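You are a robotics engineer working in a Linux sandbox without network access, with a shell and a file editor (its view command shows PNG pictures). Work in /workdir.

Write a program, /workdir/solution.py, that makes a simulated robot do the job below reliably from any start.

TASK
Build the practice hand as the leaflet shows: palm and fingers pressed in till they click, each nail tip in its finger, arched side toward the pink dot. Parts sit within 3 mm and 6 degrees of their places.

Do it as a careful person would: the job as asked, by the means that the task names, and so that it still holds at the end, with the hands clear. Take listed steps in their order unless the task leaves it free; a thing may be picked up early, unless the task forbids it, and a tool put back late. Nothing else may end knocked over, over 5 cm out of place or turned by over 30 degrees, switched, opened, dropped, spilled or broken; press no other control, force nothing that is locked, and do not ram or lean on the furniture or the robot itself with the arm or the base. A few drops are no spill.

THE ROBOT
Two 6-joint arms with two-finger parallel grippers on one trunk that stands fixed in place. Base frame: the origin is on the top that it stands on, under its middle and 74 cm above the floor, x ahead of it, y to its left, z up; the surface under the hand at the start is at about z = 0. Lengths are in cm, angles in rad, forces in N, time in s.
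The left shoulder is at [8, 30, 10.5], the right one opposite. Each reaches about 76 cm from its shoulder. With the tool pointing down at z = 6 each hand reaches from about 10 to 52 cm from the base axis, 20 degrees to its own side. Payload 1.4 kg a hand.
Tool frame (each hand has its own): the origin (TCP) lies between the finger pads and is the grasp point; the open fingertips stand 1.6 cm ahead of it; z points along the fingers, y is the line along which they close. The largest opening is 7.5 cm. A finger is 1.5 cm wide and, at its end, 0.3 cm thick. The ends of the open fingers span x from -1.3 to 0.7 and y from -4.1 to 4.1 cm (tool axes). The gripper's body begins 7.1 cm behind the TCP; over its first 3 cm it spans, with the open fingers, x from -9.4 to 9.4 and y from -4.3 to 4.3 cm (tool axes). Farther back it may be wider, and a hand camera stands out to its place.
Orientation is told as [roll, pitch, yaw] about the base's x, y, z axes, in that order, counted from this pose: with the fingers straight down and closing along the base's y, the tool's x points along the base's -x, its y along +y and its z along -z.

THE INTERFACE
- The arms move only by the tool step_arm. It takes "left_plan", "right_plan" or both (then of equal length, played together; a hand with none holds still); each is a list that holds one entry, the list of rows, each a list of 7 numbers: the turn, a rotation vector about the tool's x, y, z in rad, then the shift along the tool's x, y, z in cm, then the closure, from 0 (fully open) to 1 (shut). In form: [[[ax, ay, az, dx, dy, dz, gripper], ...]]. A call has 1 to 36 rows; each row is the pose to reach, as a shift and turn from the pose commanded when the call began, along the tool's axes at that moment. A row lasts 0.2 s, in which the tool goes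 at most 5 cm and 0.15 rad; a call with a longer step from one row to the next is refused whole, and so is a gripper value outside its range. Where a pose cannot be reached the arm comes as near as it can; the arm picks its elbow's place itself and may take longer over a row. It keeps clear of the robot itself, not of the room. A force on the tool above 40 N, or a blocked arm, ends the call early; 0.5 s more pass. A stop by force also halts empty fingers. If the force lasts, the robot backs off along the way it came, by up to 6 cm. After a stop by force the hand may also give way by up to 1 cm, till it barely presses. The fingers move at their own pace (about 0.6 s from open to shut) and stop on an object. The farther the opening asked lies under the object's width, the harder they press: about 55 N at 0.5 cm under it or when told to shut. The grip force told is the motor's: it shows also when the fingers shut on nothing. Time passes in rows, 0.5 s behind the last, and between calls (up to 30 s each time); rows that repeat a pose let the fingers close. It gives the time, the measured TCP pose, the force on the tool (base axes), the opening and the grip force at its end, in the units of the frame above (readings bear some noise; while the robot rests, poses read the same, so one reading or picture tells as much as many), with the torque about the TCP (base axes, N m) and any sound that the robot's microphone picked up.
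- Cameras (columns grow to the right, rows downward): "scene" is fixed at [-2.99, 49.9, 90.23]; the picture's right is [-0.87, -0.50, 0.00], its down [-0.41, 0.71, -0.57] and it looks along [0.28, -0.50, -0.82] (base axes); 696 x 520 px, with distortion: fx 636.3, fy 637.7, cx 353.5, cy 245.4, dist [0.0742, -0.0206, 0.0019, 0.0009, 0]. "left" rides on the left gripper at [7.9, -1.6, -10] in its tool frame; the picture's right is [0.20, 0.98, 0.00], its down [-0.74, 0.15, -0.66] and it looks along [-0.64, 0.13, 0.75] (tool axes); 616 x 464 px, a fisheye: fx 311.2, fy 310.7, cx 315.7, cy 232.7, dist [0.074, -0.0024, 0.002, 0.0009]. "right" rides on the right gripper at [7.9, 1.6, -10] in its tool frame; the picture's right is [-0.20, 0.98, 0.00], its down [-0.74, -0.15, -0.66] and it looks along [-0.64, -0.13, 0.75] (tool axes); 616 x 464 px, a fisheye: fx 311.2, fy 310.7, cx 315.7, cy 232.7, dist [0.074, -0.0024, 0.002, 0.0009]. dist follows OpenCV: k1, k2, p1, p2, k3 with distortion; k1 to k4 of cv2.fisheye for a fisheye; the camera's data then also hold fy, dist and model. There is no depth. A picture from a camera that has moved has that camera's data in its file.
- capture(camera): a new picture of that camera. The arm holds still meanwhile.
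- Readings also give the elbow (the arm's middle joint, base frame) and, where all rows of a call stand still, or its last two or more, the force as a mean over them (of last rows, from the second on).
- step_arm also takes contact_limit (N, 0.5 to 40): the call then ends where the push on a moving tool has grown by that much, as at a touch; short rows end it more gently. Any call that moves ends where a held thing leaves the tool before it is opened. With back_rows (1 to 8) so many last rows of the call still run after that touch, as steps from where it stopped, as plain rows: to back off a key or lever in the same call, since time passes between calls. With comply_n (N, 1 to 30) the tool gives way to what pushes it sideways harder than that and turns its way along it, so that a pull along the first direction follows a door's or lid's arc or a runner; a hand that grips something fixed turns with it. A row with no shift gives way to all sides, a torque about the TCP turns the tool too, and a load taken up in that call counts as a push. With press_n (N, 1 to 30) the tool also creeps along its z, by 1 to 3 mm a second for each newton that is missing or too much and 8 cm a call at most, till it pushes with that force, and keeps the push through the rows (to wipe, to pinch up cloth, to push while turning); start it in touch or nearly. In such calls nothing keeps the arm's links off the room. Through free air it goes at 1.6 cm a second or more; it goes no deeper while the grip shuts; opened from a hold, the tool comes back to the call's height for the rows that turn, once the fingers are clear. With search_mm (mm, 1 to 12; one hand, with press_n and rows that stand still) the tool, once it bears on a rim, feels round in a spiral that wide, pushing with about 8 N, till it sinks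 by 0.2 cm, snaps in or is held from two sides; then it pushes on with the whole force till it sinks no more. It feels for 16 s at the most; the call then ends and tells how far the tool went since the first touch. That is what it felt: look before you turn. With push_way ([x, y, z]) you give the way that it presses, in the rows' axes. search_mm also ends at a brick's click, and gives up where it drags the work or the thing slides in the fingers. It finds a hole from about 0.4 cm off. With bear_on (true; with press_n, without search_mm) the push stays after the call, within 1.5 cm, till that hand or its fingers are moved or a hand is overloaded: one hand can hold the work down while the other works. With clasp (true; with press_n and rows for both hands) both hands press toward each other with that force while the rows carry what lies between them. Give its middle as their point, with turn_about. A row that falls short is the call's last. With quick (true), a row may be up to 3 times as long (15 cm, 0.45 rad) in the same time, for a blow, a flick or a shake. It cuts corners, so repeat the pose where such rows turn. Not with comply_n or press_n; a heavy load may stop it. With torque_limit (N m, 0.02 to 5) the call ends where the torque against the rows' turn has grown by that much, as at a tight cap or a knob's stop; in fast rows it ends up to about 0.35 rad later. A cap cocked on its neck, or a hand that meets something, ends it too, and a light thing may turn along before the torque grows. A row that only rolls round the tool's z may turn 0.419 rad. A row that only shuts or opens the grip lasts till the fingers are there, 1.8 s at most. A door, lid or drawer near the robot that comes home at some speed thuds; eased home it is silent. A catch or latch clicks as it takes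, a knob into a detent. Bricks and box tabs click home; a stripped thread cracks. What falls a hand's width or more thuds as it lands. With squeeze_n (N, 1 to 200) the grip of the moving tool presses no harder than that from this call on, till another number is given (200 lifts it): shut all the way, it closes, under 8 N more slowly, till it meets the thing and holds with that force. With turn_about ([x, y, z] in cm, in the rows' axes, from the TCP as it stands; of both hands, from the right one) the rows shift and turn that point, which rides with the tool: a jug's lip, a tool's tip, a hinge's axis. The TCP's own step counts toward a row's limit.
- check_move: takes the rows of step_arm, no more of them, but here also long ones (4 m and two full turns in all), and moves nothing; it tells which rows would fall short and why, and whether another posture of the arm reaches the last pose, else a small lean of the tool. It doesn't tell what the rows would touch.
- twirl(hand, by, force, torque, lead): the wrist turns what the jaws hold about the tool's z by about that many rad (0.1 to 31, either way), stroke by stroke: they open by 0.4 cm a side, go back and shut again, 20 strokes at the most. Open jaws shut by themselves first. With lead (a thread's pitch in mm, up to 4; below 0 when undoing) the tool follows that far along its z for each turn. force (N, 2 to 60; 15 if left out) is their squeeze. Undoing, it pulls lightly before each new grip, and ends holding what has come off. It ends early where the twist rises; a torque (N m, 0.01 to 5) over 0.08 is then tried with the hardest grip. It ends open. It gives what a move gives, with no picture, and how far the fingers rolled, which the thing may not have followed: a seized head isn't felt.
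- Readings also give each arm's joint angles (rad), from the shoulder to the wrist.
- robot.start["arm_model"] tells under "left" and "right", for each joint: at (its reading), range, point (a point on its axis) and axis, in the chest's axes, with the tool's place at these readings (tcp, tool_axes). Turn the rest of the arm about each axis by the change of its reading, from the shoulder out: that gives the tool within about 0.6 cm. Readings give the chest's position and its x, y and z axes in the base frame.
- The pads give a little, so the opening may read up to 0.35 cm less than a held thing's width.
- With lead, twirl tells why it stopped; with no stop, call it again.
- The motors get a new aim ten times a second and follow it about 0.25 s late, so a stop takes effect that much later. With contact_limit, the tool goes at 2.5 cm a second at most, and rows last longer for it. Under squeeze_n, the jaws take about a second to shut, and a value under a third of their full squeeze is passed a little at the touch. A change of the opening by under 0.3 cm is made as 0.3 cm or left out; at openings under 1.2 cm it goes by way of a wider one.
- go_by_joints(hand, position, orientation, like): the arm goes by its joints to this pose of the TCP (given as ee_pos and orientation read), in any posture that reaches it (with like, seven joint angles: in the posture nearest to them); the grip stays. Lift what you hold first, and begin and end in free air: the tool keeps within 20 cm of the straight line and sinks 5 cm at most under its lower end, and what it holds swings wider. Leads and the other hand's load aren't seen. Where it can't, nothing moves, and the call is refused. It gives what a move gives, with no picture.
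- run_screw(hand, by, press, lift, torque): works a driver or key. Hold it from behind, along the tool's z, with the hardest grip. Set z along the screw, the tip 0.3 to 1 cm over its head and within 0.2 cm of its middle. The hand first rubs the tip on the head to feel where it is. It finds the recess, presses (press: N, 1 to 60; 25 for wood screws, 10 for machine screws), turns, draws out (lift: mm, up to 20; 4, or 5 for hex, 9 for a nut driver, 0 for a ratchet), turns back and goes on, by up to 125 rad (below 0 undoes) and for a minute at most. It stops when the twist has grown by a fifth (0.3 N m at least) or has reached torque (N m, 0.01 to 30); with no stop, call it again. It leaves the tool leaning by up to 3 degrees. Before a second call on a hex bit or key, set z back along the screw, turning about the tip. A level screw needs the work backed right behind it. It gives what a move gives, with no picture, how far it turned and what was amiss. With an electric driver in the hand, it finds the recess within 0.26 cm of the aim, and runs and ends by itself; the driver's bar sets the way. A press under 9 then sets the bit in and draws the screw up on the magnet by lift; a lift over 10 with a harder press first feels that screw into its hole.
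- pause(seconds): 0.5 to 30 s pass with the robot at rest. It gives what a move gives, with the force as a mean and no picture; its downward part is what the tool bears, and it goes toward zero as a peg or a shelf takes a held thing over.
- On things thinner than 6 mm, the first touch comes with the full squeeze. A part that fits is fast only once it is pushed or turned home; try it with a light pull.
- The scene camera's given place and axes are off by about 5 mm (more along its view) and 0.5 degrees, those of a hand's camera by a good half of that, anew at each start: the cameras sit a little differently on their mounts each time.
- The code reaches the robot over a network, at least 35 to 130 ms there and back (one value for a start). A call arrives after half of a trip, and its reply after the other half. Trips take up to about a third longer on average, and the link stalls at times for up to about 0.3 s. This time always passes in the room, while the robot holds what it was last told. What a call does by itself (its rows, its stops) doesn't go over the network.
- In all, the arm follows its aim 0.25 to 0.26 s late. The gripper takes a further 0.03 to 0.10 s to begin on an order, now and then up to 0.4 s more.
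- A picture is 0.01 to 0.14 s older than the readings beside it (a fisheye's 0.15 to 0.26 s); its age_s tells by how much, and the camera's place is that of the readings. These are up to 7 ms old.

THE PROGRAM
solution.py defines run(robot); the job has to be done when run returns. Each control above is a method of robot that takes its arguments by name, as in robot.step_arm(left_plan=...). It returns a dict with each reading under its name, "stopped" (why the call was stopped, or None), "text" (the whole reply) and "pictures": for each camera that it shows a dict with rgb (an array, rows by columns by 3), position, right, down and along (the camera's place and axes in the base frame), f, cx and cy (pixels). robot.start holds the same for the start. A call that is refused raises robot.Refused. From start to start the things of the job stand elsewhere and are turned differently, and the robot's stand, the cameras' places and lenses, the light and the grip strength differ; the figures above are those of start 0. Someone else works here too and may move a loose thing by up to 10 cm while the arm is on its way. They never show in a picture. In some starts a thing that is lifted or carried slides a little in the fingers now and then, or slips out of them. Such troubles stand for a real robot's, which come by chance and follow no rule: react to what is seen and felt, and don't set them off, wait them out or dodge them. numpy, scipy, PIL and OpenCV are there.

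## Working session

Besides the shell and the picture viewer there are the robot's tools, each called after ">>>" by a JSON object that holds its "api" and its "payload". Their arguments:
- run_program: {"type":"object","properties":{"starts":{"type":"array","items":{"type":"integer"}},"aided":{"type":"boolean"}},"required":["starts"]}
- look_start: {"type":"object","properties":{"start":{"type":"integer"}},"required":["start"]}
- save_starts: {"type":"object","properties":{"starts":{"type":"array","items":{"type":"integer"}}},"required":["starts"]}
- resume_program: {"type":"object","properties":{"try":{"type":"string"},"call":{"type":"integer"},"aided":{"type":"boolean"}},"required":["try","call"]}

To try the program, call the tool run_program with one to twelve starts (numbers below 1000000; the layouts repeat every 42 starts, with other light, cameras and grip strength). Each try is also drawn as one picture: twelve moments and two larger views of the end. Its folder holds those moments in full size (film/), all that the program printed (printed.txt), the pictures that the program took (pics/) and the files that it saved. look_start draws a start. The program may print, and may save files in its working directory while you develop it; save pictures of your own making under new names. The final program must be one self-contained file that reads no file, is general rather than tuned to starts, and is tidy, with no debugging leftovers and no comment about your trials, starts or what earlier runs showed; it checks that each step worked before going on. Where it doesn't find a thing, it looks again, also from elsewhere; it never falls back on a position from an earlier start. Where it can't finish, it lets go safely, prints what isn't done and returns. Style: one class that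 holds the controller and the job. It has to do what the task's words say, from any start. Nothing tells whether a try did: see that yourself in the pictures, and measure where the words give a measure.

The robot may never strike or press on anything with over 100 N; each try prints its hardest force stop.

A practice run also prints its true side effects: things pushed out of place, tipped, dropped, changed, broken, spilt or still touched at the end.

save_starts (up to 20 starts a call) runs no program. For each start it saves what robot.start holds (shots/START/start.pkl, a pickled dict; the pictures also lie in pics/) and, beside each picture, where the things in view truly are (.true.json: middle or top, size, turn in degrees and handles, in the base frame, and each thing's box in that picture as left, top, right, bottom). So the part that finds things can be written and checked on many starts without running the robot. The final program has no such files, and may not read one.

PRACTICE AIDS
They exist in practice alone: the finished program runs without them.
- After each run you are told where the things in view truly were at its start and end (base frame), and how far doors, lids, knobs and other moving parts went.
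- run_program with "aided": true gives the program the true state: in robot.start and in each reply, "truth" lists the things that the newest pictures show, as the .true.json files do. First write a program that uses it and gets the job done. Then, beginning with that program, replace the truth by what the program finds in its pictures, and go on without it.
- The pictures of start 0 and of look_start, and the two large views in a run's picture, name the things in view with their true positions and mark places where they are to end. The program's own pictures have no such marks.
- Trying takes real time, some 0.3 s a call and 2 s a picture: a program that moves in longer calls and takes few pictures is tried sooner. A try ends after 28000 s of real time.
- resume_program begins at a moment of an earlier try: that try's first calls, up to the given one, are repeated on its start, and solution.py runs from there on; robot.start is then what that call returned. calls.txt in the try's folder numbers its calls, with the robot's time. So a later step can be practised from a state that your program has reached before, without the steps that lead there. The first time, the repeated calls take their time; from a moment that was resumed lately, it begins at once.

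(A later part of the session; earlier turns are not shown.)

```bash
cd /workdir/dev; cat p55_look.py p57_find.py
```

```text
    # ------------------------------------------------------------ looking

    def balance(self, pic):
        """Sets a camera's white from the green of the table."""
        x, y = grid(np.arange(5.0, 55), np.arange(-45.0, 55))
        pixels = project(pic, app(inv(self.where(self.cameras[pic["name"]])), np.c_[x, y, 0 * x]))
        colours = sample(cv2.blur(pic["rgb"].astype(np.float32), (5, 5)), pixels[None, in_picture(pic, pixels)])[0]
        colours = colours[colours[:, 1] > 0.6 * np.percentile(colours[:, 1], 90)]
        redness = chroma(colours)[:, 0]
        table = np.median(colours[redness < np.percentile(redness, 10) + 0.06], 0)
        red, yellow = TONES[TABLE]
        self.gains[pic["name"]] = (124 * np.exp([red, 0, red / 2 - yellow]) - 4) / table

    def calibrate_cameras(self):
        """Finds how each hand's camera sits from its own jaws, at two openings."""
        for closure in (0.5, 0.0):
            for arm in self.arms.values():
                arm.closure = closure
            self.play({hand: [arm.aim] * 5 for hand, arm in self.arms.items()})
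            for hand, arm in self.arms.items():
                pic = self.capture(hand)
                for _ in range(2):
                    self.accept(self.match([pic], [arm]))

    def share_seen(self, arm, eyes, points, hiding):
        """For camera poses, the share of the points that neither the gripper nor the given balls hide."""
        local, pic = app(inv(eyes), points), self.lenses[arm.name]
        seen = in_picture(pic, project(pic, local), 20) & ~behind_balls(local, carried(inv(eyes), hiding))
        for opening in (arm.opening - 0.8, arm.opening + 0.8):
            ahead = depth(unit(local).reshape(-1, 3), gripper_mesh(opening), inv(self.cameras[arm.name].T))
            seen &= ahead.reshape(seen.shape) > norm(local)
        return seen.mean(-1)

    def viewpoints(self, arm, points, reach, dips, ignore=(), partner=None, count=4000):
        """Free postures whose camera looks at some points: joints, camera poses and the share seen."""
        heading, dip, roll, far, x, y = self.rng.uniform([-np.pi, dips[0], -np.pi, reach[0], -0.15, -0.25],
                                                         [np.pi, dips[1], np.pi, reach[1], 0.5, 0.25], (count, 6)).T
        R = rz(heading) @ ry(dip + np.pi / 2) @ rz(roll)
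        eyes = pose(R @ rx(-x) @ ry(y), points.mean(0) - far[:, None] * R[:, :, 2])
        q = self.joints_for(arm, eyes @ inv(self.cameras[arm.name].T))
        k = np.flatnonzero(margin(q) > 0.08)[:400]
        k = k[self.room(arm, q[k], partner=None if partner is None else np.vstack(partner)) > 2.5][:150] if len(k) else k
        if not len(k):
            return q[k], eyes[k], far[k]
        other = self.other(arm)
        hiding = [carried(self.where(t), t.kind.balls) for t in self.found() if not any(t is i for i in ignore)]
        hiding = np.vstack(hiding + [self.arm_balls(other, other.q) if partner is None else partner[1]])
        hiding = hiding[norm(hiding[:, :3] - points.mean(0)) < reach[1] + 4]
        return q[k], eyes[k], self.share_seen(arm, eyes[k], points, hiding)

    def settle(self):
        self.read(self.robot.pause(seconds=0.6))

    def watch(self, arm, points, reach, dips, ignore=(), partner=None, prefer=None):
        """Takes an arm's camera to where it sees some points well; prefer(ways) rates the sides to look from."""
        q, eyes, share = self.viewpoints(arm, points, reach, dips, ignore, partner, 8000)
        ways = eyes[:, :3, 3] - points.mean(0)
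        merit = 3 * share - 0.06 * norm(ways) - 0.1 * norm(q - arm.q) + (prefer(unit(ways)) if prefer else 0)
        for k in np.argsort(-merit)[:4]:
            if share[k] > 0.5:
                way = self.route(arm, q[k])
                if way is not None:
                    return self.follow({arm.name: way})
        return False

    @staticmethod
    def quality(fit, *bodies):
        """How well the outlines of bodies lie on edges, from 0 to 1; a short outline counts for less."""
        items = [item for item in fit.items if any(item.body is body for body in bodies)]
        return sum(item.score * item.count for item in items) / (6 + sum(item.count for item in items))

    def explain(self, pics, body, about, story, start):
        """Fits pictures under one story of what has moved, beginning from a change of the estimate."""
        self.loosen(body, story.doubt)
        for thing in about:
            if thing.parent is None and thing is not body:
                self.loosen(thing, story.nudged * np.array([1, 1, 0, 0, 0, 0.2]))
        for pic in pics:
            offsets = self.arms[pic["name"]].slot.start + np.arange(6)
            self.spread[offsets, offsets] += story.astray ** 2
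        self.correct(start)
        fit = self.match(pics, [body, *about], start)
        flaws = sum(max(0.7 - item.score, 0) * min(item.count / 150, 1) for item in fit.items)
        merit = self.quality(fit, body) - 0.5 * flaws - story.price - 0.0015 * fit.strain
        return SimpleNamespace(merit=merit, fit=fit, story=story, change=start + fit.change, memory=self.memory())

    def recognise(self, pics, body, about, doubt, wider=()):
        """Takes in what pictures show of a body and those about it.

        It may have moved as far as `doubt` says. While that fits badly, less likely stories are tried: the
        things about it were nudged, the arms are astray, or one of the `wider` doubts holds.
        """
        def story(doubt, price, nudged=0.0, astray=0.0, scatter=0.0):
            return SimpleNamespace(doubt=doubt, price=price, nudged=nudged, astray=astray, scatter=scatter)

        self.snapshot(pics, body, about, doubt, wider)  # DEV
        stories = [story(0.03 * doubt, 0), story(doubt, 0.015), story(doubt, 0.03, 0.25), None, story(doubt, 0.03, astray=0.008),
                   story(doubt, 0.05, 1.0), story(doubt, 0.05, astray=0.025), story(doubt, 0.015, scatter=1), None]
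        for k, wide in enumerate(wider):
            stories += [story(wide, 0.04, scatter=1)] + [None] * (k % 2)
        memory, best = self.memory(), None
        for attempt, told in enumerate(stories):
            start = np.zeros(len(self.spread)) if told else best.change.copy()
            start[body.slot] += self.rng.multivariate_normal(np.zeros(6), (told or best.story).doubt) * (told.scatter if told else 0.2)
            trial = self.explain(pics, body, about, told or best.story, start)
            self.recall(memory)
            best = trial if best is None or trial.merit > best.merit else best
            if best.merit > (0.62 if attempt < 8 else 0.5) and best.fit.strain < (30 if attempt < 8 else 60):
                break
        self.recall(best.memory)
        self.seen(pics, best.fit, body, f"{attempt}{'n' * (best.story.nudged > 0)}{'a' * (best.story.astray > 0)}")  # DEV
        if self.quality(best.fit, body) < (0.44 if best.merit > 0.15 else 0.62):
            self.recall(memory)
            return False
        self.accept(best.fit)
        return True

    def variants(self, pics, body, moves, doubt):
        """Fits pictures with a body, and what stands on it, moved in several ways; the estimate stays as it is."""
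        memory, fits = self.memory(), []
        for T in moves:
            self.reframe(body, T)
            self.loosen(body, doubt)
            fit = self.match(pics, [thing for thing in self.found() if self.rides_on(thing, body)])
            fit.merit, fit.memory = sum(item.count * (item.score - 0.35) for item in fit.items), self.memory()
            fits.append(fit)
            self.recall(memory)
        return fits

    def adopt(self, variant):
        self.recall(variant.memory)
        self.accept(variant)

    def check_way(self, rack):
        """Weighs up, look by look, which end of a rack is which, by what stands in it."""
        fits = self.variants(self.fit.pics, rack, [np.eye(4), HALF_TURN], SLIGHT)
        print('   way %.0f %.0f' % (fits[0].merit, fits[1].merit))  # DEV
        rack.pointing = rack.pointing + (fits[0].merit - fits[1].merit) * rack.T[:3, 0]
        if rack.pointing @ rack.T[:3, 0] < 0:
            self.reframe(rack, HALF_TURN)
            raise Trouble(f"the {rack.name} is the other way round", 0.3)

    def check_lean(self, part):
        """Tries a part that shows badly in its rack at several leans, as a jolt may leave it."""
        quality = self.quality(self.fit, part)
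        if quality < 0.6:
            moves = inv(part.T) @ RACKED[part.name][1] @ (LEANS if part.kind.tamps else LEANS[6:7])
            fits = self.variants(self.fit.pics, part, moves, [0.1, 0.08, 0.25, 0.08, 0.08, 0.08])
            best = max(fits, key=lambda fit: self.quality(fit, part) - 0.005 * fit.strain)
            print('   lean %.2f %.2f' % (quality, self.quality(best, part)))  # DEV
            if self.quality(best, part) > max(quality + 0.05, 0.5):
                self.adopt(best)

    def check_arch(self, part):
        """Weighs up, look by look, which way round a nail is that has lain loose; its arch shows from an end or in its seat."""
        eyes = np.array([self.where(self.cameras[pic["name"]])[:3, 3] for pic in self.fit.pics])
        end_on = abs(unit(app(inv(self.where(part)), eyes))[:, 2]).max() > 0.4
        fits = self.variants(self.fit.pics, part, NAIL_TURNS, [0.1, 0.1, 0.15, 0.03, 0.05, 0.1])
        merits = np.array([self.quality(fit, part) for fit in fits])
        if not end_on and part.parent is not self.things[SEATS[part.name].base]:
            merits = merits.reshape(2, 2).max(1).repeat(2)
        part.ways = part.ways + merits
        print('   arch', np.round(merits, 2), '->', np.round(part.ways - part.ways[0], 2))  # DEV
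        best = part.ways.argmax()
        if best:
            self.reframe(part, NAIL_TURNS[best])
            part.ways, part.home = part.ways[np.arange(4) ^ best], False
            raise Trouble(f"the {part.name} is the other way round", 0.3)

    def check_roll(self, part):
        """Tries a finger that has lain loose at several rolls in the latest pictures; the ledge at its tip tells."""
        if part.ways is not None:
            self.check_arch(part)
        if not part.may_have_rolled:
            return
        rolls = np.arange(0, 6, np.pi / (4 if part.parent is None else 2))
        fits = self.variants(self.fit.pics, part, pose(rz(rolls)), [0.01, 0.01, 0.02, 0.005, 0.005, 0.25])
        merits = np.array([fit.merit for fit in fits]) - CLEAR_MARGIN * (rolls > 0)
        print('   roll', np.round(merits[1:] + CLEAR_MARGIN - merits[0]))  # DEV
        if merits.argmax() > 0:
            self.adopt(fits[merits.argmax()])
            raise Trouble(f"the {part.name} is turned another way")
        part.may_have_rolled = part.parent is None or merits[0] - merits[np.cos(rolls) < 0.1].max() < 3 * CLEAR_MARGIN

    def shows(self, body):
        """Whether the latest pictures leave it open that a body is where it is thought to be."""
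        items = [item for item in self.fit.items if item.body is body]
        return sum(item.count for item in items) < 40 or self.quality(self.fit, body) > 0.3

    def study(self, arms, body, about, doubt, wider=()):
        self.settle()
        return self.recognise([self.capture(arm.name) for arm in arms], body, about, doubt, wider)

    def family(self, body):
        """The things that belong with a body: all that stands on the same thing on the table."""
        while body.parent is not None and not self.is_arm(body.parent):
            body = body.parent
        return [thing for thing in self.found() if self.rides_on(thing, body)]

    # ------------------------------------------------------------ finding

    def hidden(self, pic, points, near, support=None):
        """Pixels of points, and which of them are out of sight, far off or over 14 cm from `near`."""
        eye = self.where(self.cameras[pic["name"]])
        balls = [self.arm_balls(arm, arm.q)[:JAW_BALLS if arm.name == pic["name"] else None] for arm in self.arms.values()]
        balls += [carried(self.where(t), t.kind.balls) for t in self.found() if t is not support] + [filled(ROBOT_BODY)]
        balls = carried(inv(eye), np.vstack(balls) + [0, 0, 0, 0.35]).astype(np.float32)
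        local = app(inv(eye), points).astype(np.float32)
        pixels = project(pic, local)
        hidden = ~in_picture(pic, pixels) | (local[:, 2] < 1) | (norm(local) > 2 * eye[2, 3])
        if near is not None:
            hidden |= norm((points - near)[:, :2]) > 14
        if support is not None:
            hidden |= distance(placed(support.kind.prisms, self.where(support))[0], points) > 4
        for k in np.array_split(np.flatnonzero(~hidden), 20):
            hidden[k] = behind_balls(local[k], balls)
        return pixels, hidden

    def flattened(self, pic, near, support):
        """A picture laid flat on the table or on a support's top: the height, the colours and which cells show."""
        level = 0.0 if support is None else 2 * support.kind.prisms[0].half[2]
        pixels, hidden = self.hidden(pic, np.stack(grid(TABLE_X, TABLE_Y, [level]), -1), near, support)
        shape = len(TABLE_X), len(TABLE_Y)
        return level, sample(pic["soft"], pixels.reshape(*shape, 2)), ~hidden.reshape(shape)

    def supports(self):
        return [thing for thing in self.found() if thing.name in SUPPORTS]

    def lay_found(self, thing, T, far, turned):
        solids = [placed(support.kind.prisms, self.where(support))[0] for support in self.supports()]
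        leaning = thing.fell and gap_to_prisms(carried(T, thing.kind.balls), solids) < 0.4
        T = T @ HALF_TURN if T[:3, 0] @ thing.pointing < 0 else T
        self.lay(thing, T, far, turned, 0.01 if thing.kind.slot is None else 2.5 * turned, 0.15 if leaning else 0.004)
        thing.may_have_rolled, thing.ways = thing.kind.rolls, np.zeros(4) if thing.kind.tamps else None

    def settled(self, thing, T, eye):
        """The pose in which a thing that shows at T from `eye` rests on the table, or leans on a support's edge."""
        middle = app(T, thing.kind.balls[:, :3]).mean(0)
        tilts = np.stack(grid(np.linspace(-0.6, 0.6, 25), np.linspace(-0.6, 0.6, 25), [0]), -1)
        poses = shift(*middle) @ pose(rexp(tilts)) @ shift(*-middle) @ T
        corners, floors = app(poses, thing.kind.mesh.corners[::2]), 0.0
        for support in self.supports():
            solid = placed(support.kind.prisms, self.where(support))[0]
            over = distance(solid, corners * [1, 1, 0] + solid.half[2] * Z) < -0.1
            floors = np.maximum(floors, 2 * solid.half[2] * over)
        lifts = (floors - corners[..., 2]).max(-1)
        k = (lifts + 0.3 * norm(tilts)).argmin()
        return shift(*lifts[k] * (eye - middle) / (eye - middle)[2]) @ poses[k]

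    def sightings(self, pic, thing, maps):
        """Where a thing may be in a picture: the merit, the quality of its outline, the thing and its pose."""
        eye, tried, finds = self.where(self.cameras[pic["name"]])[:3, 3], [], []
        for level, colours, shown in maps:
            signs = (evidence(colours, thing.kind.tone) * shown).astype(np.float32)
            tried += [(score, shift(0, 0, level) @ T, False) for score, T in candidates(signs, thing.kind, eye - level * Z)]
        if thing.name == "stand":
            tried = [(score, self.toward_dot(pic, T), False) for score, T, _ in tried[:3]]
        for score, T, _ in tried * thing.fell:
            leaning = self.settled(thing, T, eye)
            tried += [(score, leaning, True)] * int(leaning[2, :3] @ T[2, :3] < np.cos(0.07))
        for score, T, leans in tried:
            if T is not None:
                self.lay_found(thing, T, 0.3, 0.12)
                family = self.family(thing)
                fit = self.match([pic], family)
                quality = np.mean([self.quality(fit, thing), self.quality(fit, *family)])
                T = thing.T @ nudge(fit.change[thing.slot])
                finds.append((score + 2 * quality, quality, thing, self.settled(thing, T, eye) if leans else T))
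        thing.T = None
        return finds

    def toward_dot(self, pic, T):
        """Turns a pose of the stand to where its pink dot shows; None if it doesn't."""
        poses = T @ pose(rz(np.radians(range(0, 360, 3))))
        pixels = project(pic, app(inv(self.where(self.cameras[pic["name"]])) @ poses, oval(0.5, 0.9, 1.37, 0, -4.42, 8)))
        pink = (likeness(sample(pic["soft"], pixels), PINK) * in_picture(pic, pixels)).mean(1)
        return None if pink.max() < 0.4 else poses[pink.argmax() * (pink[0] < 0.6 * pink.max())]

    def check_dot(self, pic, stand):
        turned = self.toward_dot(pic, stand.T)
        if turned is not None and not np.allclose(turned, stand.T):
            print('   dot', fmt(twist(inv(stand.T) @ turned)))  # DEV
            self.reframe(stand, inv(stand.T) @ turned)
            self.loosen(stand, 0.1 * np.eye(6)[5])

    def search(self, pic, things, near=None):
        """Looks for things on the table in a picture, all over it or within 14 cm of a point.

        Earlier finds vie with the new ones, unless the picture shows their place from near by.
        """
        self.snapshot([pic], things, near, None)  # DEV
        before, finds = [thing.T if thing.parent is None else None for thing in things], []
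        for thing in things:
            thing.T, thing.sure = None, False
        maps = [self.flattened(pic, near, support) for support in [None] + self.supports() * any(t.fell for t in things)]
        for thing, last in zip(things, before):
            if last is not None and (near is None or self.hidden(pic, app(last, thing.kind.balls[:, :3]), near)[1].mean() > 0.3):
                finds.append((thing.merit * (near is None), 1.0, thing, last))
            finds += self.sightings(pic, thing, maps if thing.fell else maps[:1])
        for merit, quality, thing, T in sorted(finds, key=lambda find: -find[0]):
            taken = [s for other in self.found() for s in placed(other.kind.prisms, self.where(other))]
            if thing.T is None and quality > 0.58 and gap_to_prisms(carried(T, thing.kind.balls), taken) > -0.4:
                self.lay_found(thing, T, 0.4, 0.05)
                thing.merit = merit
        self.searched(pic, things, finds)  # DEV

    def search_leaflet(self, pic):
        """The leaflet is a printed sheet behind the stand; it leans back from an edge with bare table before it."""
        self.snapshot([pic], 'leaflet')  # DEV
        light, green = np.log(pic["soft"].mean(-1) + 15), greenness(pic["soft"])
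        printed = cv2.blur((abs(cv2.GaussianBlur(light, (0, 0), 2.5) - light) > 0.1).astype(np.float32), (31, 31))
        signs = np.dstack([(1 - green) * np.clip(15 * printed - 0.3, -0.3, 1) - green, green]).astype(np.float32)
        x, up = grid(np.linspace(-20, 20, 7), [0.8, 4, 9, 15])
        sheet = np.c_[x, np.outer(up, [np.sin(0.47), np.cos(0.47)])]
        border = np.vstack([np.c_[np.linspace(-21, 21, 12), np.full(12, -1.0), np.zeros(12)],
                            [[x, y, 0] for x in (-22.5, 22.5) for y in (0, 1, 2)]])
        into, best = inv(self.where(self.cameras[pic["name"]])), np.array([0, 19, 0])
        for spans, counts in (([48, 15, 0.45], (49, 31, 19)), ([2, 1.5, 0.06], (11, 11, 11))):
            places = best + np.stack(grid(*[np.linspace(-span, span, n) for span, n in zip(spans, counts)]), -1)
            poses, scores = self.things["stand"].T @ pose(rz(places[:, 2]), places * [1, 1, 0]), 0
            for layer, points in enumerate((sheet, border)):
                pixels = project(pic, app(into @ poses, points))
                scores = scores + (sample(signs, pixels)[..., layer] * in_picture(pic, pixels)).mean(1)
            scores *= unit(inv(into @ poses)[:, :3, 3]) @ rx(-0.47) @ Y < -0.4
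            best = places[scores.argmax()]
        return scores.max(), poses[scores.argmax()]

    def find_leaflet(self):
        best = (0.0, self.things["stand"].T @ shift(20, 20, 0))
        for arm in [self.arms["right"], self.arms["left"]] * 2:
            points = app(best[1], np.stack(grid([-23, -10, 10, 23], [0], [0, 10]), -1))
            if self.watch(arm, points, (32, 48), (0.3, 0.9), prefer=lambda ways: -ways @ best[1][:3, 1]):
                self.settle()
                pic = self.capture(arm.name)
                best = max(best, self.search_leaflet(pic), key=lambda find: find[0])
                self.leaflet_seen(pic, best)  # DEV
            self.park(arm)
            if best[0] > 1.6:
                break
        if best[0] > 1.2:
            self.lay(self.things["leaflet"], best[1], 1.0, 0.04)
            self.unseen = [s for s in self.unseen if s is not LEAFLET_ZONE]

    def look_at(self, points, reach, dips, ignore=(), prefer=None):
        """A picture of some points by the nearest free hand that can see them; None if none can."""
        for arm in sorted(self.arms.values(), key=lambda arm: norm(points.mean(0) - shoulder(arm.name))):
            if arm.held is None:
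                self.park(self.other(arm))
                self.ready_jaws(arm, max(arm.opening, 3.0))
                if self.watch(arm, points, reach, dips, ignore, prefer=prefer):
                    self.settle()
                    return self.capture(arm.name)
        return None

    def hunt(self, things, first):
        """Looks over the table from one place after another, beginning near a point, till things are found."""
        spots = sorted(np.stack(grid([14.0, 34, 54], [-36.0, -12, 12, 36], [0]), -1), key=lambda spot: norm(spot - first))
        views = [(first * [1, 1, 0], 10, 26)] + [(first * [1, 1, 0], 5, 17)] * 2 * things[0].fell
        for spot, radius, far in views + [(spot, 10, 26) for spot in spots] + views + [(spot, 10, 22) for spot in spots]:
            missing = [thing for thing in things if thing.T is None]
            pic = missing and self.look_at(spot + oval(radius, radius, 0, count=8), (far, far + 10), (0.8, 1.5))
            missing += [t for t in self.found() if t.parent is None and not t.sure and t.kind.tone != GREY
                        and any(t.kind.tone == lost.kind.tone for lost in missing)]
            for group in ([t for t in missing if not t.kind.holds], [t for t in missing if t.kind.holds]):
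                if pic and group:
                    self.search(pic, group)

    def find(self, thing, attempt):
        """Looks down on a thing that lies on the table, after a hunt for it if it is lost; tells whether it showed."""
        if not self.is_found(thing):
            self.hunt([thing], thing.last)
        if not self.is_found(thing):
            return False
        thing.last, along, by_its_end = thing.T[:3, 3], thing.T[:3, 2], bool(thing.kind.tamps)
        near = 16 - 3 * by_its_end + 8 * self.is_rack(thing)
        pic = self.look_at(app(thing.T, thing.kind.balls[:, :3]), (near, near + 8 + 3 * (attempt + by_its_end)), (0.6, 1.4),
                           self.family(thing), lambda ways: by_its_end * (2 * abs(ways @ along) - 0.3 * ways @ along))
        if pic is None:
            return False
        twins = [t for t in self.things.values() if t.parent is None and t is not thing and t.kind.slot is not None]
        self.search(pic, [thing] + twins * (thing.kind.slot is not None and not thing.fell), thing.last)
        return self.is_found(thing) and self.recognise([pic], thing, self.family(thing), SLIGHT)

    def shows_in_rack(self, part):
        """Takes a look from the side at the rack that a part is thought to stand in."""
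        family = self.family(part)
        points = np.vstack([app(self.where(thing), thing.kind.balls[:, :3]) for thing in [part] + family])
        pic = self.look_at(points, (16, 24), (0.35, 0.8), family)
        if pic is None or not self.recognise([pic], part.parent, family, SLIGHT):
            return False
        self.check_way(part.parent)
        self.check_lean(part)
        return self.quality(self.fit, part) > 0.44

    def locate(self, part):
        """Makes sure of a part's place from near by, and hunts for it if it isn't there."""
        misses = 0
        for attempt in range(6):
            root = part.parent or part
            if not self.find(root, attempt):
                if not self.is_found(root) and attempt > 1:
                    break
            elif part is root or self.shows_in_rack(part):
                root.sure = True
                return self.check_roll(part)
            elif misses == 1:
                self.lose(part)
            else:
                misses += 1
        if part.T is None and part.name in RACKED:  # the next try looks in its rack once more
            rack, T = RACKED[part.name]
            self.put(part, self.things[rack], T, IN_SEAT)
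            part.parent.sure = False
        raise Trouble(f"the {part.name} wasn't found", 5)

    def calibrate_arm(self, arm):
        """Learns an arm's errors by looking at the stand from several sides."""
        stand, sides = self.things["stand"], []
        for _ in range(9):
            points = app(self.where(stand), np.vstack([oval(6, 6, 1, count=8), [[0, 0, 7], [0, -4.4, 1.5]]]))
            if len(sides) < 5 and self.watch(arm, points, (20, 30), (0.5, 1.4), [stand], prefer=lambda ways: 2 * np.min(
                    [norm(ways - side) for side in sides or [-Z]], 0)):
                self.settle()
                pic = self.capture(arm.name)
                self.snapshot([pic], stand, [], 'cal'); self.shots += 1  # DEV
                fit = self.match([pic], [stand])
                self.correct(fit.change)
                again = self.match([pic], [stand], fit.change)
                print('   cal', arm.name, '%.2f %.0f' % (self.quality(again, stand), again.strain))  # DEV
                if self.quality(again, stand) > 0.6:
                    self.accept(again)
                    self.check_dot(pic, stand)
                    sides.append(unit(self.where(self.cameras[arm.name])[:3, 3] - points.mean(0)))
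                else:
                    self.correct(-fit.change)
        self.park(arm)

    def survey(self):
        """Calibrates the cameras and the arms, and finds all the things."""
        for hand in SIDE:
            self.balance(self.develop(hand, self.lenses[hand]))
        self.follow({hand: np.vstack([self.line(arm, shift(-3, 0, 5) @ self.where(arm)), self.rest_postures(arm)[0]])
                     for hand, arm in self.arms.items()})
        self.calibrate_cameras()
        stand = self.things["stand"]
        self.hunt([stand], np.array([32.0, 8, 0]))
        if stand.T is None:
            raise Trouble("the stand wasn't found")
        self.lay(stand, stand.T, 2.5, 0.08)
        self.unseen = [LOW_THINGS, LEAFLET_ZONE, *placed([BACK_WALL], stand.T)]
        for arm in self.arms.values():
            self.park(self.other(arm))
            self.calibrate_arm(arm)
        stand.sure = True
        self.find_leaflet()
        self.hunt([thing for thing in self.things.values() if thing.parent is None and thing.name != "leaflet"], stand.T[:3, 3])
        self.unseen = [s for s in self.unseen if s is not LOW_THINGS]
```

```bash
cd /workdir/dev; cat dev.py; cat p80_job.py
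```

```text
from lib import *
from truth import truth
def truth_things(tr):
    "name -> world pose, in my frames"
    out={}; R=lambda t:rz(t['yaw']*d2r); med=[]
    for t in tr:
        n=t['name']; c=np.array(t['centre'],float); flat=pose(R(t),[c[0],c[1],0])
        if n=='hand stand': out['stand']=flat
        elif 'leaflet' in n: out['leaflet']=flat@shift(0,-9.65,0)
        elif 'rack' in n or n=='wrist piece': out[n]=flat
        elif n=='wrist cuff': out['cuff']=flat
        elif n=='palm': out[n]=pose(R(t)@rx(1.655),c)@shift(1.3,0,-4)
        elif n=='thumb': out[n]=pose(R(t)@rx(86*d2r)@rz(.18),c)@shift(.55,0,-2.2)
        elif n=='short finger': out[n]=pose(R(t)@rx(-np.pi/2),c)@shift(0,0,-2.2)
        elif 'nail' in n and 'tip rack' not in out: out['tip rack']=flat@shift(-3.4*(list(NAIL_TONES).index(n.split()[0])-2),0,0)
    return out
KID={id(k):n for n,k in KINDS.items()}
class Pick(pickle.Pickler):
    def persistent_id(s,o): return KID.get(id(o))
class Unpick(pickle.Unpickler):
    def persistent_load(s,n): return KINDS[n]
def snap(run,n,cls=None):
    d,P,args=Unpick(open(rundir(run)+f'/s{int(n):03d}.pkl','rb')).load(); cls=cls or Quiet; s=cls.__new__(cls); vars(s).update(d); s.snapping=False
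    for t in s.things.values(): vars(t).setdefault('missed',0); vars(t).setdefault('pointing',np.zeros(3))
    pics=[s.develop(p['name'],dict(p,rgb=cv2.imdecode(p['png'],1))) for p in P]; s.lenses={h:pics[0] for h in SIDE}; return s,pics,args
class Counter:
    def __init__(s,robot,n=0): s.r=robot; s.n=n; s.start=robot.start; s.Refused=robot.Refused; s.true={}
    def __getattr__(s,k):
        f=getattr(s.r,k)
        def g(**kw):
            s.n+=1; r=f(**kw)
            for n in {t['name'] for t in r.get('truth') or ()}: s.true[n]=[t for t in r['truth'] if t['name']==n]
            new={x:r[x] for x in r if x not in s.start and x not in('truth','pictures','text','taken') and 'mean' not in x and 'joints allow' not in x and 'so far' not in x}
            if new or r.get('stopped'): print('      !',s.n,k,r.get('stopped'),new)
            return r
        return g
class Dev(HandBuilder):
    n=0
    def save_pic(s,pic,tag,**kw):
        d={k:v for k,v in pic.items() if k not in('soft','items','balls')}; cam=s.cameras[pic['name']]
        d.update(tag=tag,eye=s.where(cam),mount=cam.T,gains=s.gains[pic['name']],arms={h:dict(q=a.q,aim=a.aim,opening=a.opening,T=s.where(a)) for h,a in s.arms.items()},things={t.name:s.where(t) for t in s.found()},time=s.reply['time'],**kw)
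        pickle.dump(d,open(f'p{s.n:03d}.pkl','wb')); s.n+=1
    shots=0
    def snapshot(s,pics,*args):
        if pics[0] is None or not s.snapping: return
        d={k:v for k,v in vars(s).items() if k not in('robot','fit','lenses','reply')}
        P=[dict({k:v for k,v in p.items() if k not in('soft','items','balls','rgb')},png=cv2.imencode('.png',p['rgb'])[1]) for p in pics]
        with open(f's{s.shots+1:03d}.pkl','wb') as f: Pick(f).dump((d,P,args))
    snapping=True
    def seen(s,pics,fit,body,attempt):
        q=s.quality(fit,body); s.shots+=1
        print(f'      look {s.shots} {body.name[:6]} q{q:.2f} try{attempt} strain {fit.strain:.0f}',' '.join(f'{i.pic["name"][0]}:{i.body.name[:4]}{i.score*100:.0f}/{i.count}' for i in fit.items if i.count>15))
        ims=[]
        for p in pics:
            c=project(p,app(inv(s.where(s.cameras[p['name']]))@s.where(body),body.kind.mesh.corners)); m=(c.max(0)+c.min(0))/2; r=max((c.max(0)-c.min(0)).max()*0.6,55)
            m=np.clip(m,r if r<230 else 230,[616-min(r,230),464-min(r,230)])
            ims.append(draw(p,fit.items,400,np.r_[m-r,m+r],f'{s.shots} {p["name"]}',rad=10))
        cv2.imwrite(f'l{s.shots:03d}.jpg',sheet(ims,2))
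    def overlay(s,pic,text):
        s.shots+=1; items=[i for i in s.stage(pic) if not s.is_arm(i.body)]; cv2.imwrite(f'l{s.shots:03d}.jpg',draw(pic,items,616,[0,0,616,464],f'{s.shots} {text}',rad=8))
    def searched(s,pic,things,finds):
        s.overlay(pic,'search'); out=[]
        for t in things:
            f=sorted([x[:2] for x in finds if x[2] is t])[::-1]
            if f: out.append(t.name[:5]+('+' if t.T is not None else '-')+','.join('%.1f/%.0f'%(a,b*100) for a,b in f[:2]))
        print(f'      search {s.shots}',' '.join(out))
    def leaflet_seen(s,pic,best):
        t=s.things['leaflet']; t.T=best[1]; s.overlay(pic,'leaflet'); t.T=None; print(f'      leaflet {s.shots} {best[0]:.2f}')
    def compare(s,tr):
        W=truth_things(tr); out=[]
        for n,t in s.things.items():
            if t.parent is not None: continue
            if t.T is None: out.append(n[:5]+':LOST')
            elif n in W:
                c=t.kind.mesh.corners.mean(0); out.append('%s:%.1f,%.0f'%(n[:5],norm(app(t.T,c)-app(W[n],c)),min(norm(rlog((inv(W[n])@t.T@M)[:3,:3])) for M in t.kind.turns)/d2r))
        print('errors',' '.join(out))
    def from_truth(s,tr):
        W=truth_things(tr)
        s.unseen=[]
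        for n,k in KINDS.items():
            if n in W: s.lay(s.things[n],W[n],0.3,0.04)
        for n,(rack,T) in RACKED.items():
            if rack in W: s.put(s.things[n],s.things[rack],T,IN_SEAT)
    def checkpoint(s,tag):
        d={k:v for k,v in vars(s).items() if k not in('robot','fit')}; d['calls']=s.robot.n; f=open(f'c_{tag.replace(" ","_")}.pkl','wb'); Pick(f).dump(d); f.close(); print(f'== checkpoint {tag}: call {s.robot.n} t={s.reply["time"]:.0f}',flush=True)
        if tag=='survey': s.compare(truth(start_no()%42))
        elif tag in SEATS and s.robot.true: print('   TRUE',tag,s.true_offset(tag),'stand',s.robot.true['hand stand'][0]['centre'][:2],s.robot.true['hand stand'][0]['yaw'])
    def true_offset(s,n,raw=False):
        T=truth_things(s.robot.true['hand stand'])['stand']; name={'cuff':'wrist cuff','index finger':'medium finger','ring finger':'medium finger','middle finger':'long finger'}.get(n,n+' tip'*('nail' in n))
        seat=lambda n: np.eye(4) if n=='stand' else seat(SEATS[n].base)@SEATS[n].T
        c=KINDS[n].mesh.corners; c=app(seat(n),(c.max(0)+c.min(0))/2)
        if name not in s.robot.true: return '?'
        t=min(s.robot.true[name],key=lambda t:norm(app(inv(T),t['centre'])-c)); yaw=t['yaw']-s.robot.true['hand stand'][0]['yaw']
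        v=np.r_[10*(app(inv(T),t['centre'])-c),(yaw+90)%180-90 if n in('cuff','wrist piece') else (yaw+180)%360-180,min(t['tilt'],180-t['tilt']) if n in('cuff','wrist piece') else t['tilt']]
        return v if raw else '%.0f,%.0f,%.0f/%.0f/%.0f'%tuple(v)
    def verdict(s):
        s.robot.capture(camera='scene'); print(' END',' '.join(n[:3]+':'+s.true_offset(n) for n in SEATS))
        V={n:s.true_offset(n,True) for n in SEATS}; print('ODD',' '.join(n[:3]+':'+s.true_offset(n) for n,v in V.items() if isinstance(v,str) or norm(v[:3])>1.9 or abs(v[3])>3 or v[4]>1))
    @classmethod
    def restore(c,robot,run,tag):
        s=c.__new__(c); d=Unpick(open(rundir(run)+f'/c_{tag.replace(" ","_")}.pkl','rb')).load(); s.robot=Counter(robot,d.pop('calls')); vars(s).update(d)
        for t in s.things.values(): t.kind=KINDS[t.name]
        return s
class Quiet(Dev):
    def seen(s,pics,fit,body,attempt): s.last=(s.quality(fit,body),attempt,fit)
    def searched(s,pic,things,finds): s.finds=finds
def start_no(): return int(os.getcwd().split('start')[-1])
def quiet(f,keep=14):
    "full log to log.txt, only the gist to stdout"
    import contextlib,traceback
    with open('log.txt','w',buffering=1) as o, contextlib.redirect_stdout(o):
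        try: f()
        except Exception: traceback.print_exc(file=o)
    L=open('log.txt').read().splitlines()
    print('\n'.join([l[:110] for l in L if not l.startswith((' ','==','pick','held','errors','shove','R '))][-max(keep,1):]))
    # ------------------------------------------------------------ the job

    def advance(self, part):
        """Does the next thing that brings a part nearer to its place."""
        if not self.things["stand"].sure:
            return self.locate(self.things["stand"])
        if self.is_arm(part.parent):
            arm, hold = part.parent, self.present_hold(part.parent)
            if part.unseen >= 3:
                return self.lay_down(arm)
            cost = self.place_costs(arm, part, [hold]).min()
            plan = cost > 5.5 and self.plan_handover(arm, part, [hold], np.zeros(1))
            print('held %.1f' % cost, plan and '%.1f' % plan.cost)  # DEV
            if plan and plan.cost < cost:
                self.shunned.append((arm, self.seat_pose(part) @ hold.T))
                return self.hand_over(arm, plan)
            return self.insert(arm) if cost < 9 else self.lay_down(arm)
        base = self.things[SEATS[part.name].base]
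        if part.parent is base and not part.sure:
            return self.inspect_seat(part)
        if part.parent is base and (part.clicked or (part.pushed < 3 and not self.is_askew(part))):
            return self.push_home(part)
        if not self.is_found(part) and part.maybe_seated:
            part.maybe_seated = False
            return self.inspect_seat(part)
        if part.parent is not base and not (self.is_found(part) and (part.parent or part).sure):
            self.locate(part)
        for rack in self.racks_near(self.where(part)) if part.fell else ():
            if not rack.sure:
                self.locate(rack)
        choice = self.choose_pick(part)
        if choice.hold is None or (part.missed >= 3 and part.parent is None):
            return self.shove(part)
        print('pick', part.name, choice.arm.name, '%.1f' % choice.cost, 'tool z', choice.hold.T[:3, 2], 'y', choice.hold.T[:3, 1])  # DEV
        return self.pick(choice.arm, part, choice.hold)

    def mount(self, part):
        """Works on a part till it is home or the tries are used up."""
        tries, troubles, self.sounds, self.shunned = TRIES, [], [], []
        while tries > 0 and not part.home:
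            tries -= 1
            try:
                if len(troubles) > 2 and len(set(troubles[-3:])) == 1:  # stuck: both arms start afresh
                    troubles, self.things["stand"].sure = [], False
                    for hand in ("left", "right", "left"):
                        self.retire(self.arms[hand])
                self.advance(part)
            except Trouble as trouble:
                print(f"{part.name}: {trouble}")
                tries -= trouble.weight - 1
                troubles.append(str(trouble))
                self.shunned += [(arm, self.where(arm)) for arm in self.arms.values()]
        self.checkpoint(part.name)  # DEV
        if not part.home:
            self.stand_clear()

    def finish(self, step):
        """Mounts the parts of a step; one that resists is tried again after the others."""
        parts = [self.things[name] for name in step]
        for part in parts * 2:
            if not part.home:
                self.mount(part)
        for part in parts:
            if not part.home:
                raise Trouble(f"the {part.name} couldn't be put in its place")

    def stand_clear(self):
        """Sets down what is still held, and takes both hands away from the work."""
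        for _ in range(3):
            for arm in self.arms.values():
                try:
                    if arm.held is not None:
                        self.lay_down(arm)
                    self.park(arm)
                except Trouble as trouble:
                    print(trouble)

    def build(self):
        try:
            self.survey()
            self.checkpoint('survey')  # DEV
            for step in STEPS:
                self.finish(step)
            for name in STEPS[-1]:  # a last look at each nail, which also shows that its finger still stands
                self.things[name].home = self.things[name].sure = False
            self.finish(STEPS[-1])
        except Trouble as trouble:
            print(trouble)
        self.stand_clear()
        missing = [name for name in SEATS if not self.things[name].home]
        print("Not done: " + ", ".join(missing) if missing else "The hand is built.")


def run(robot):
    HandBuilder(robot).build()
```

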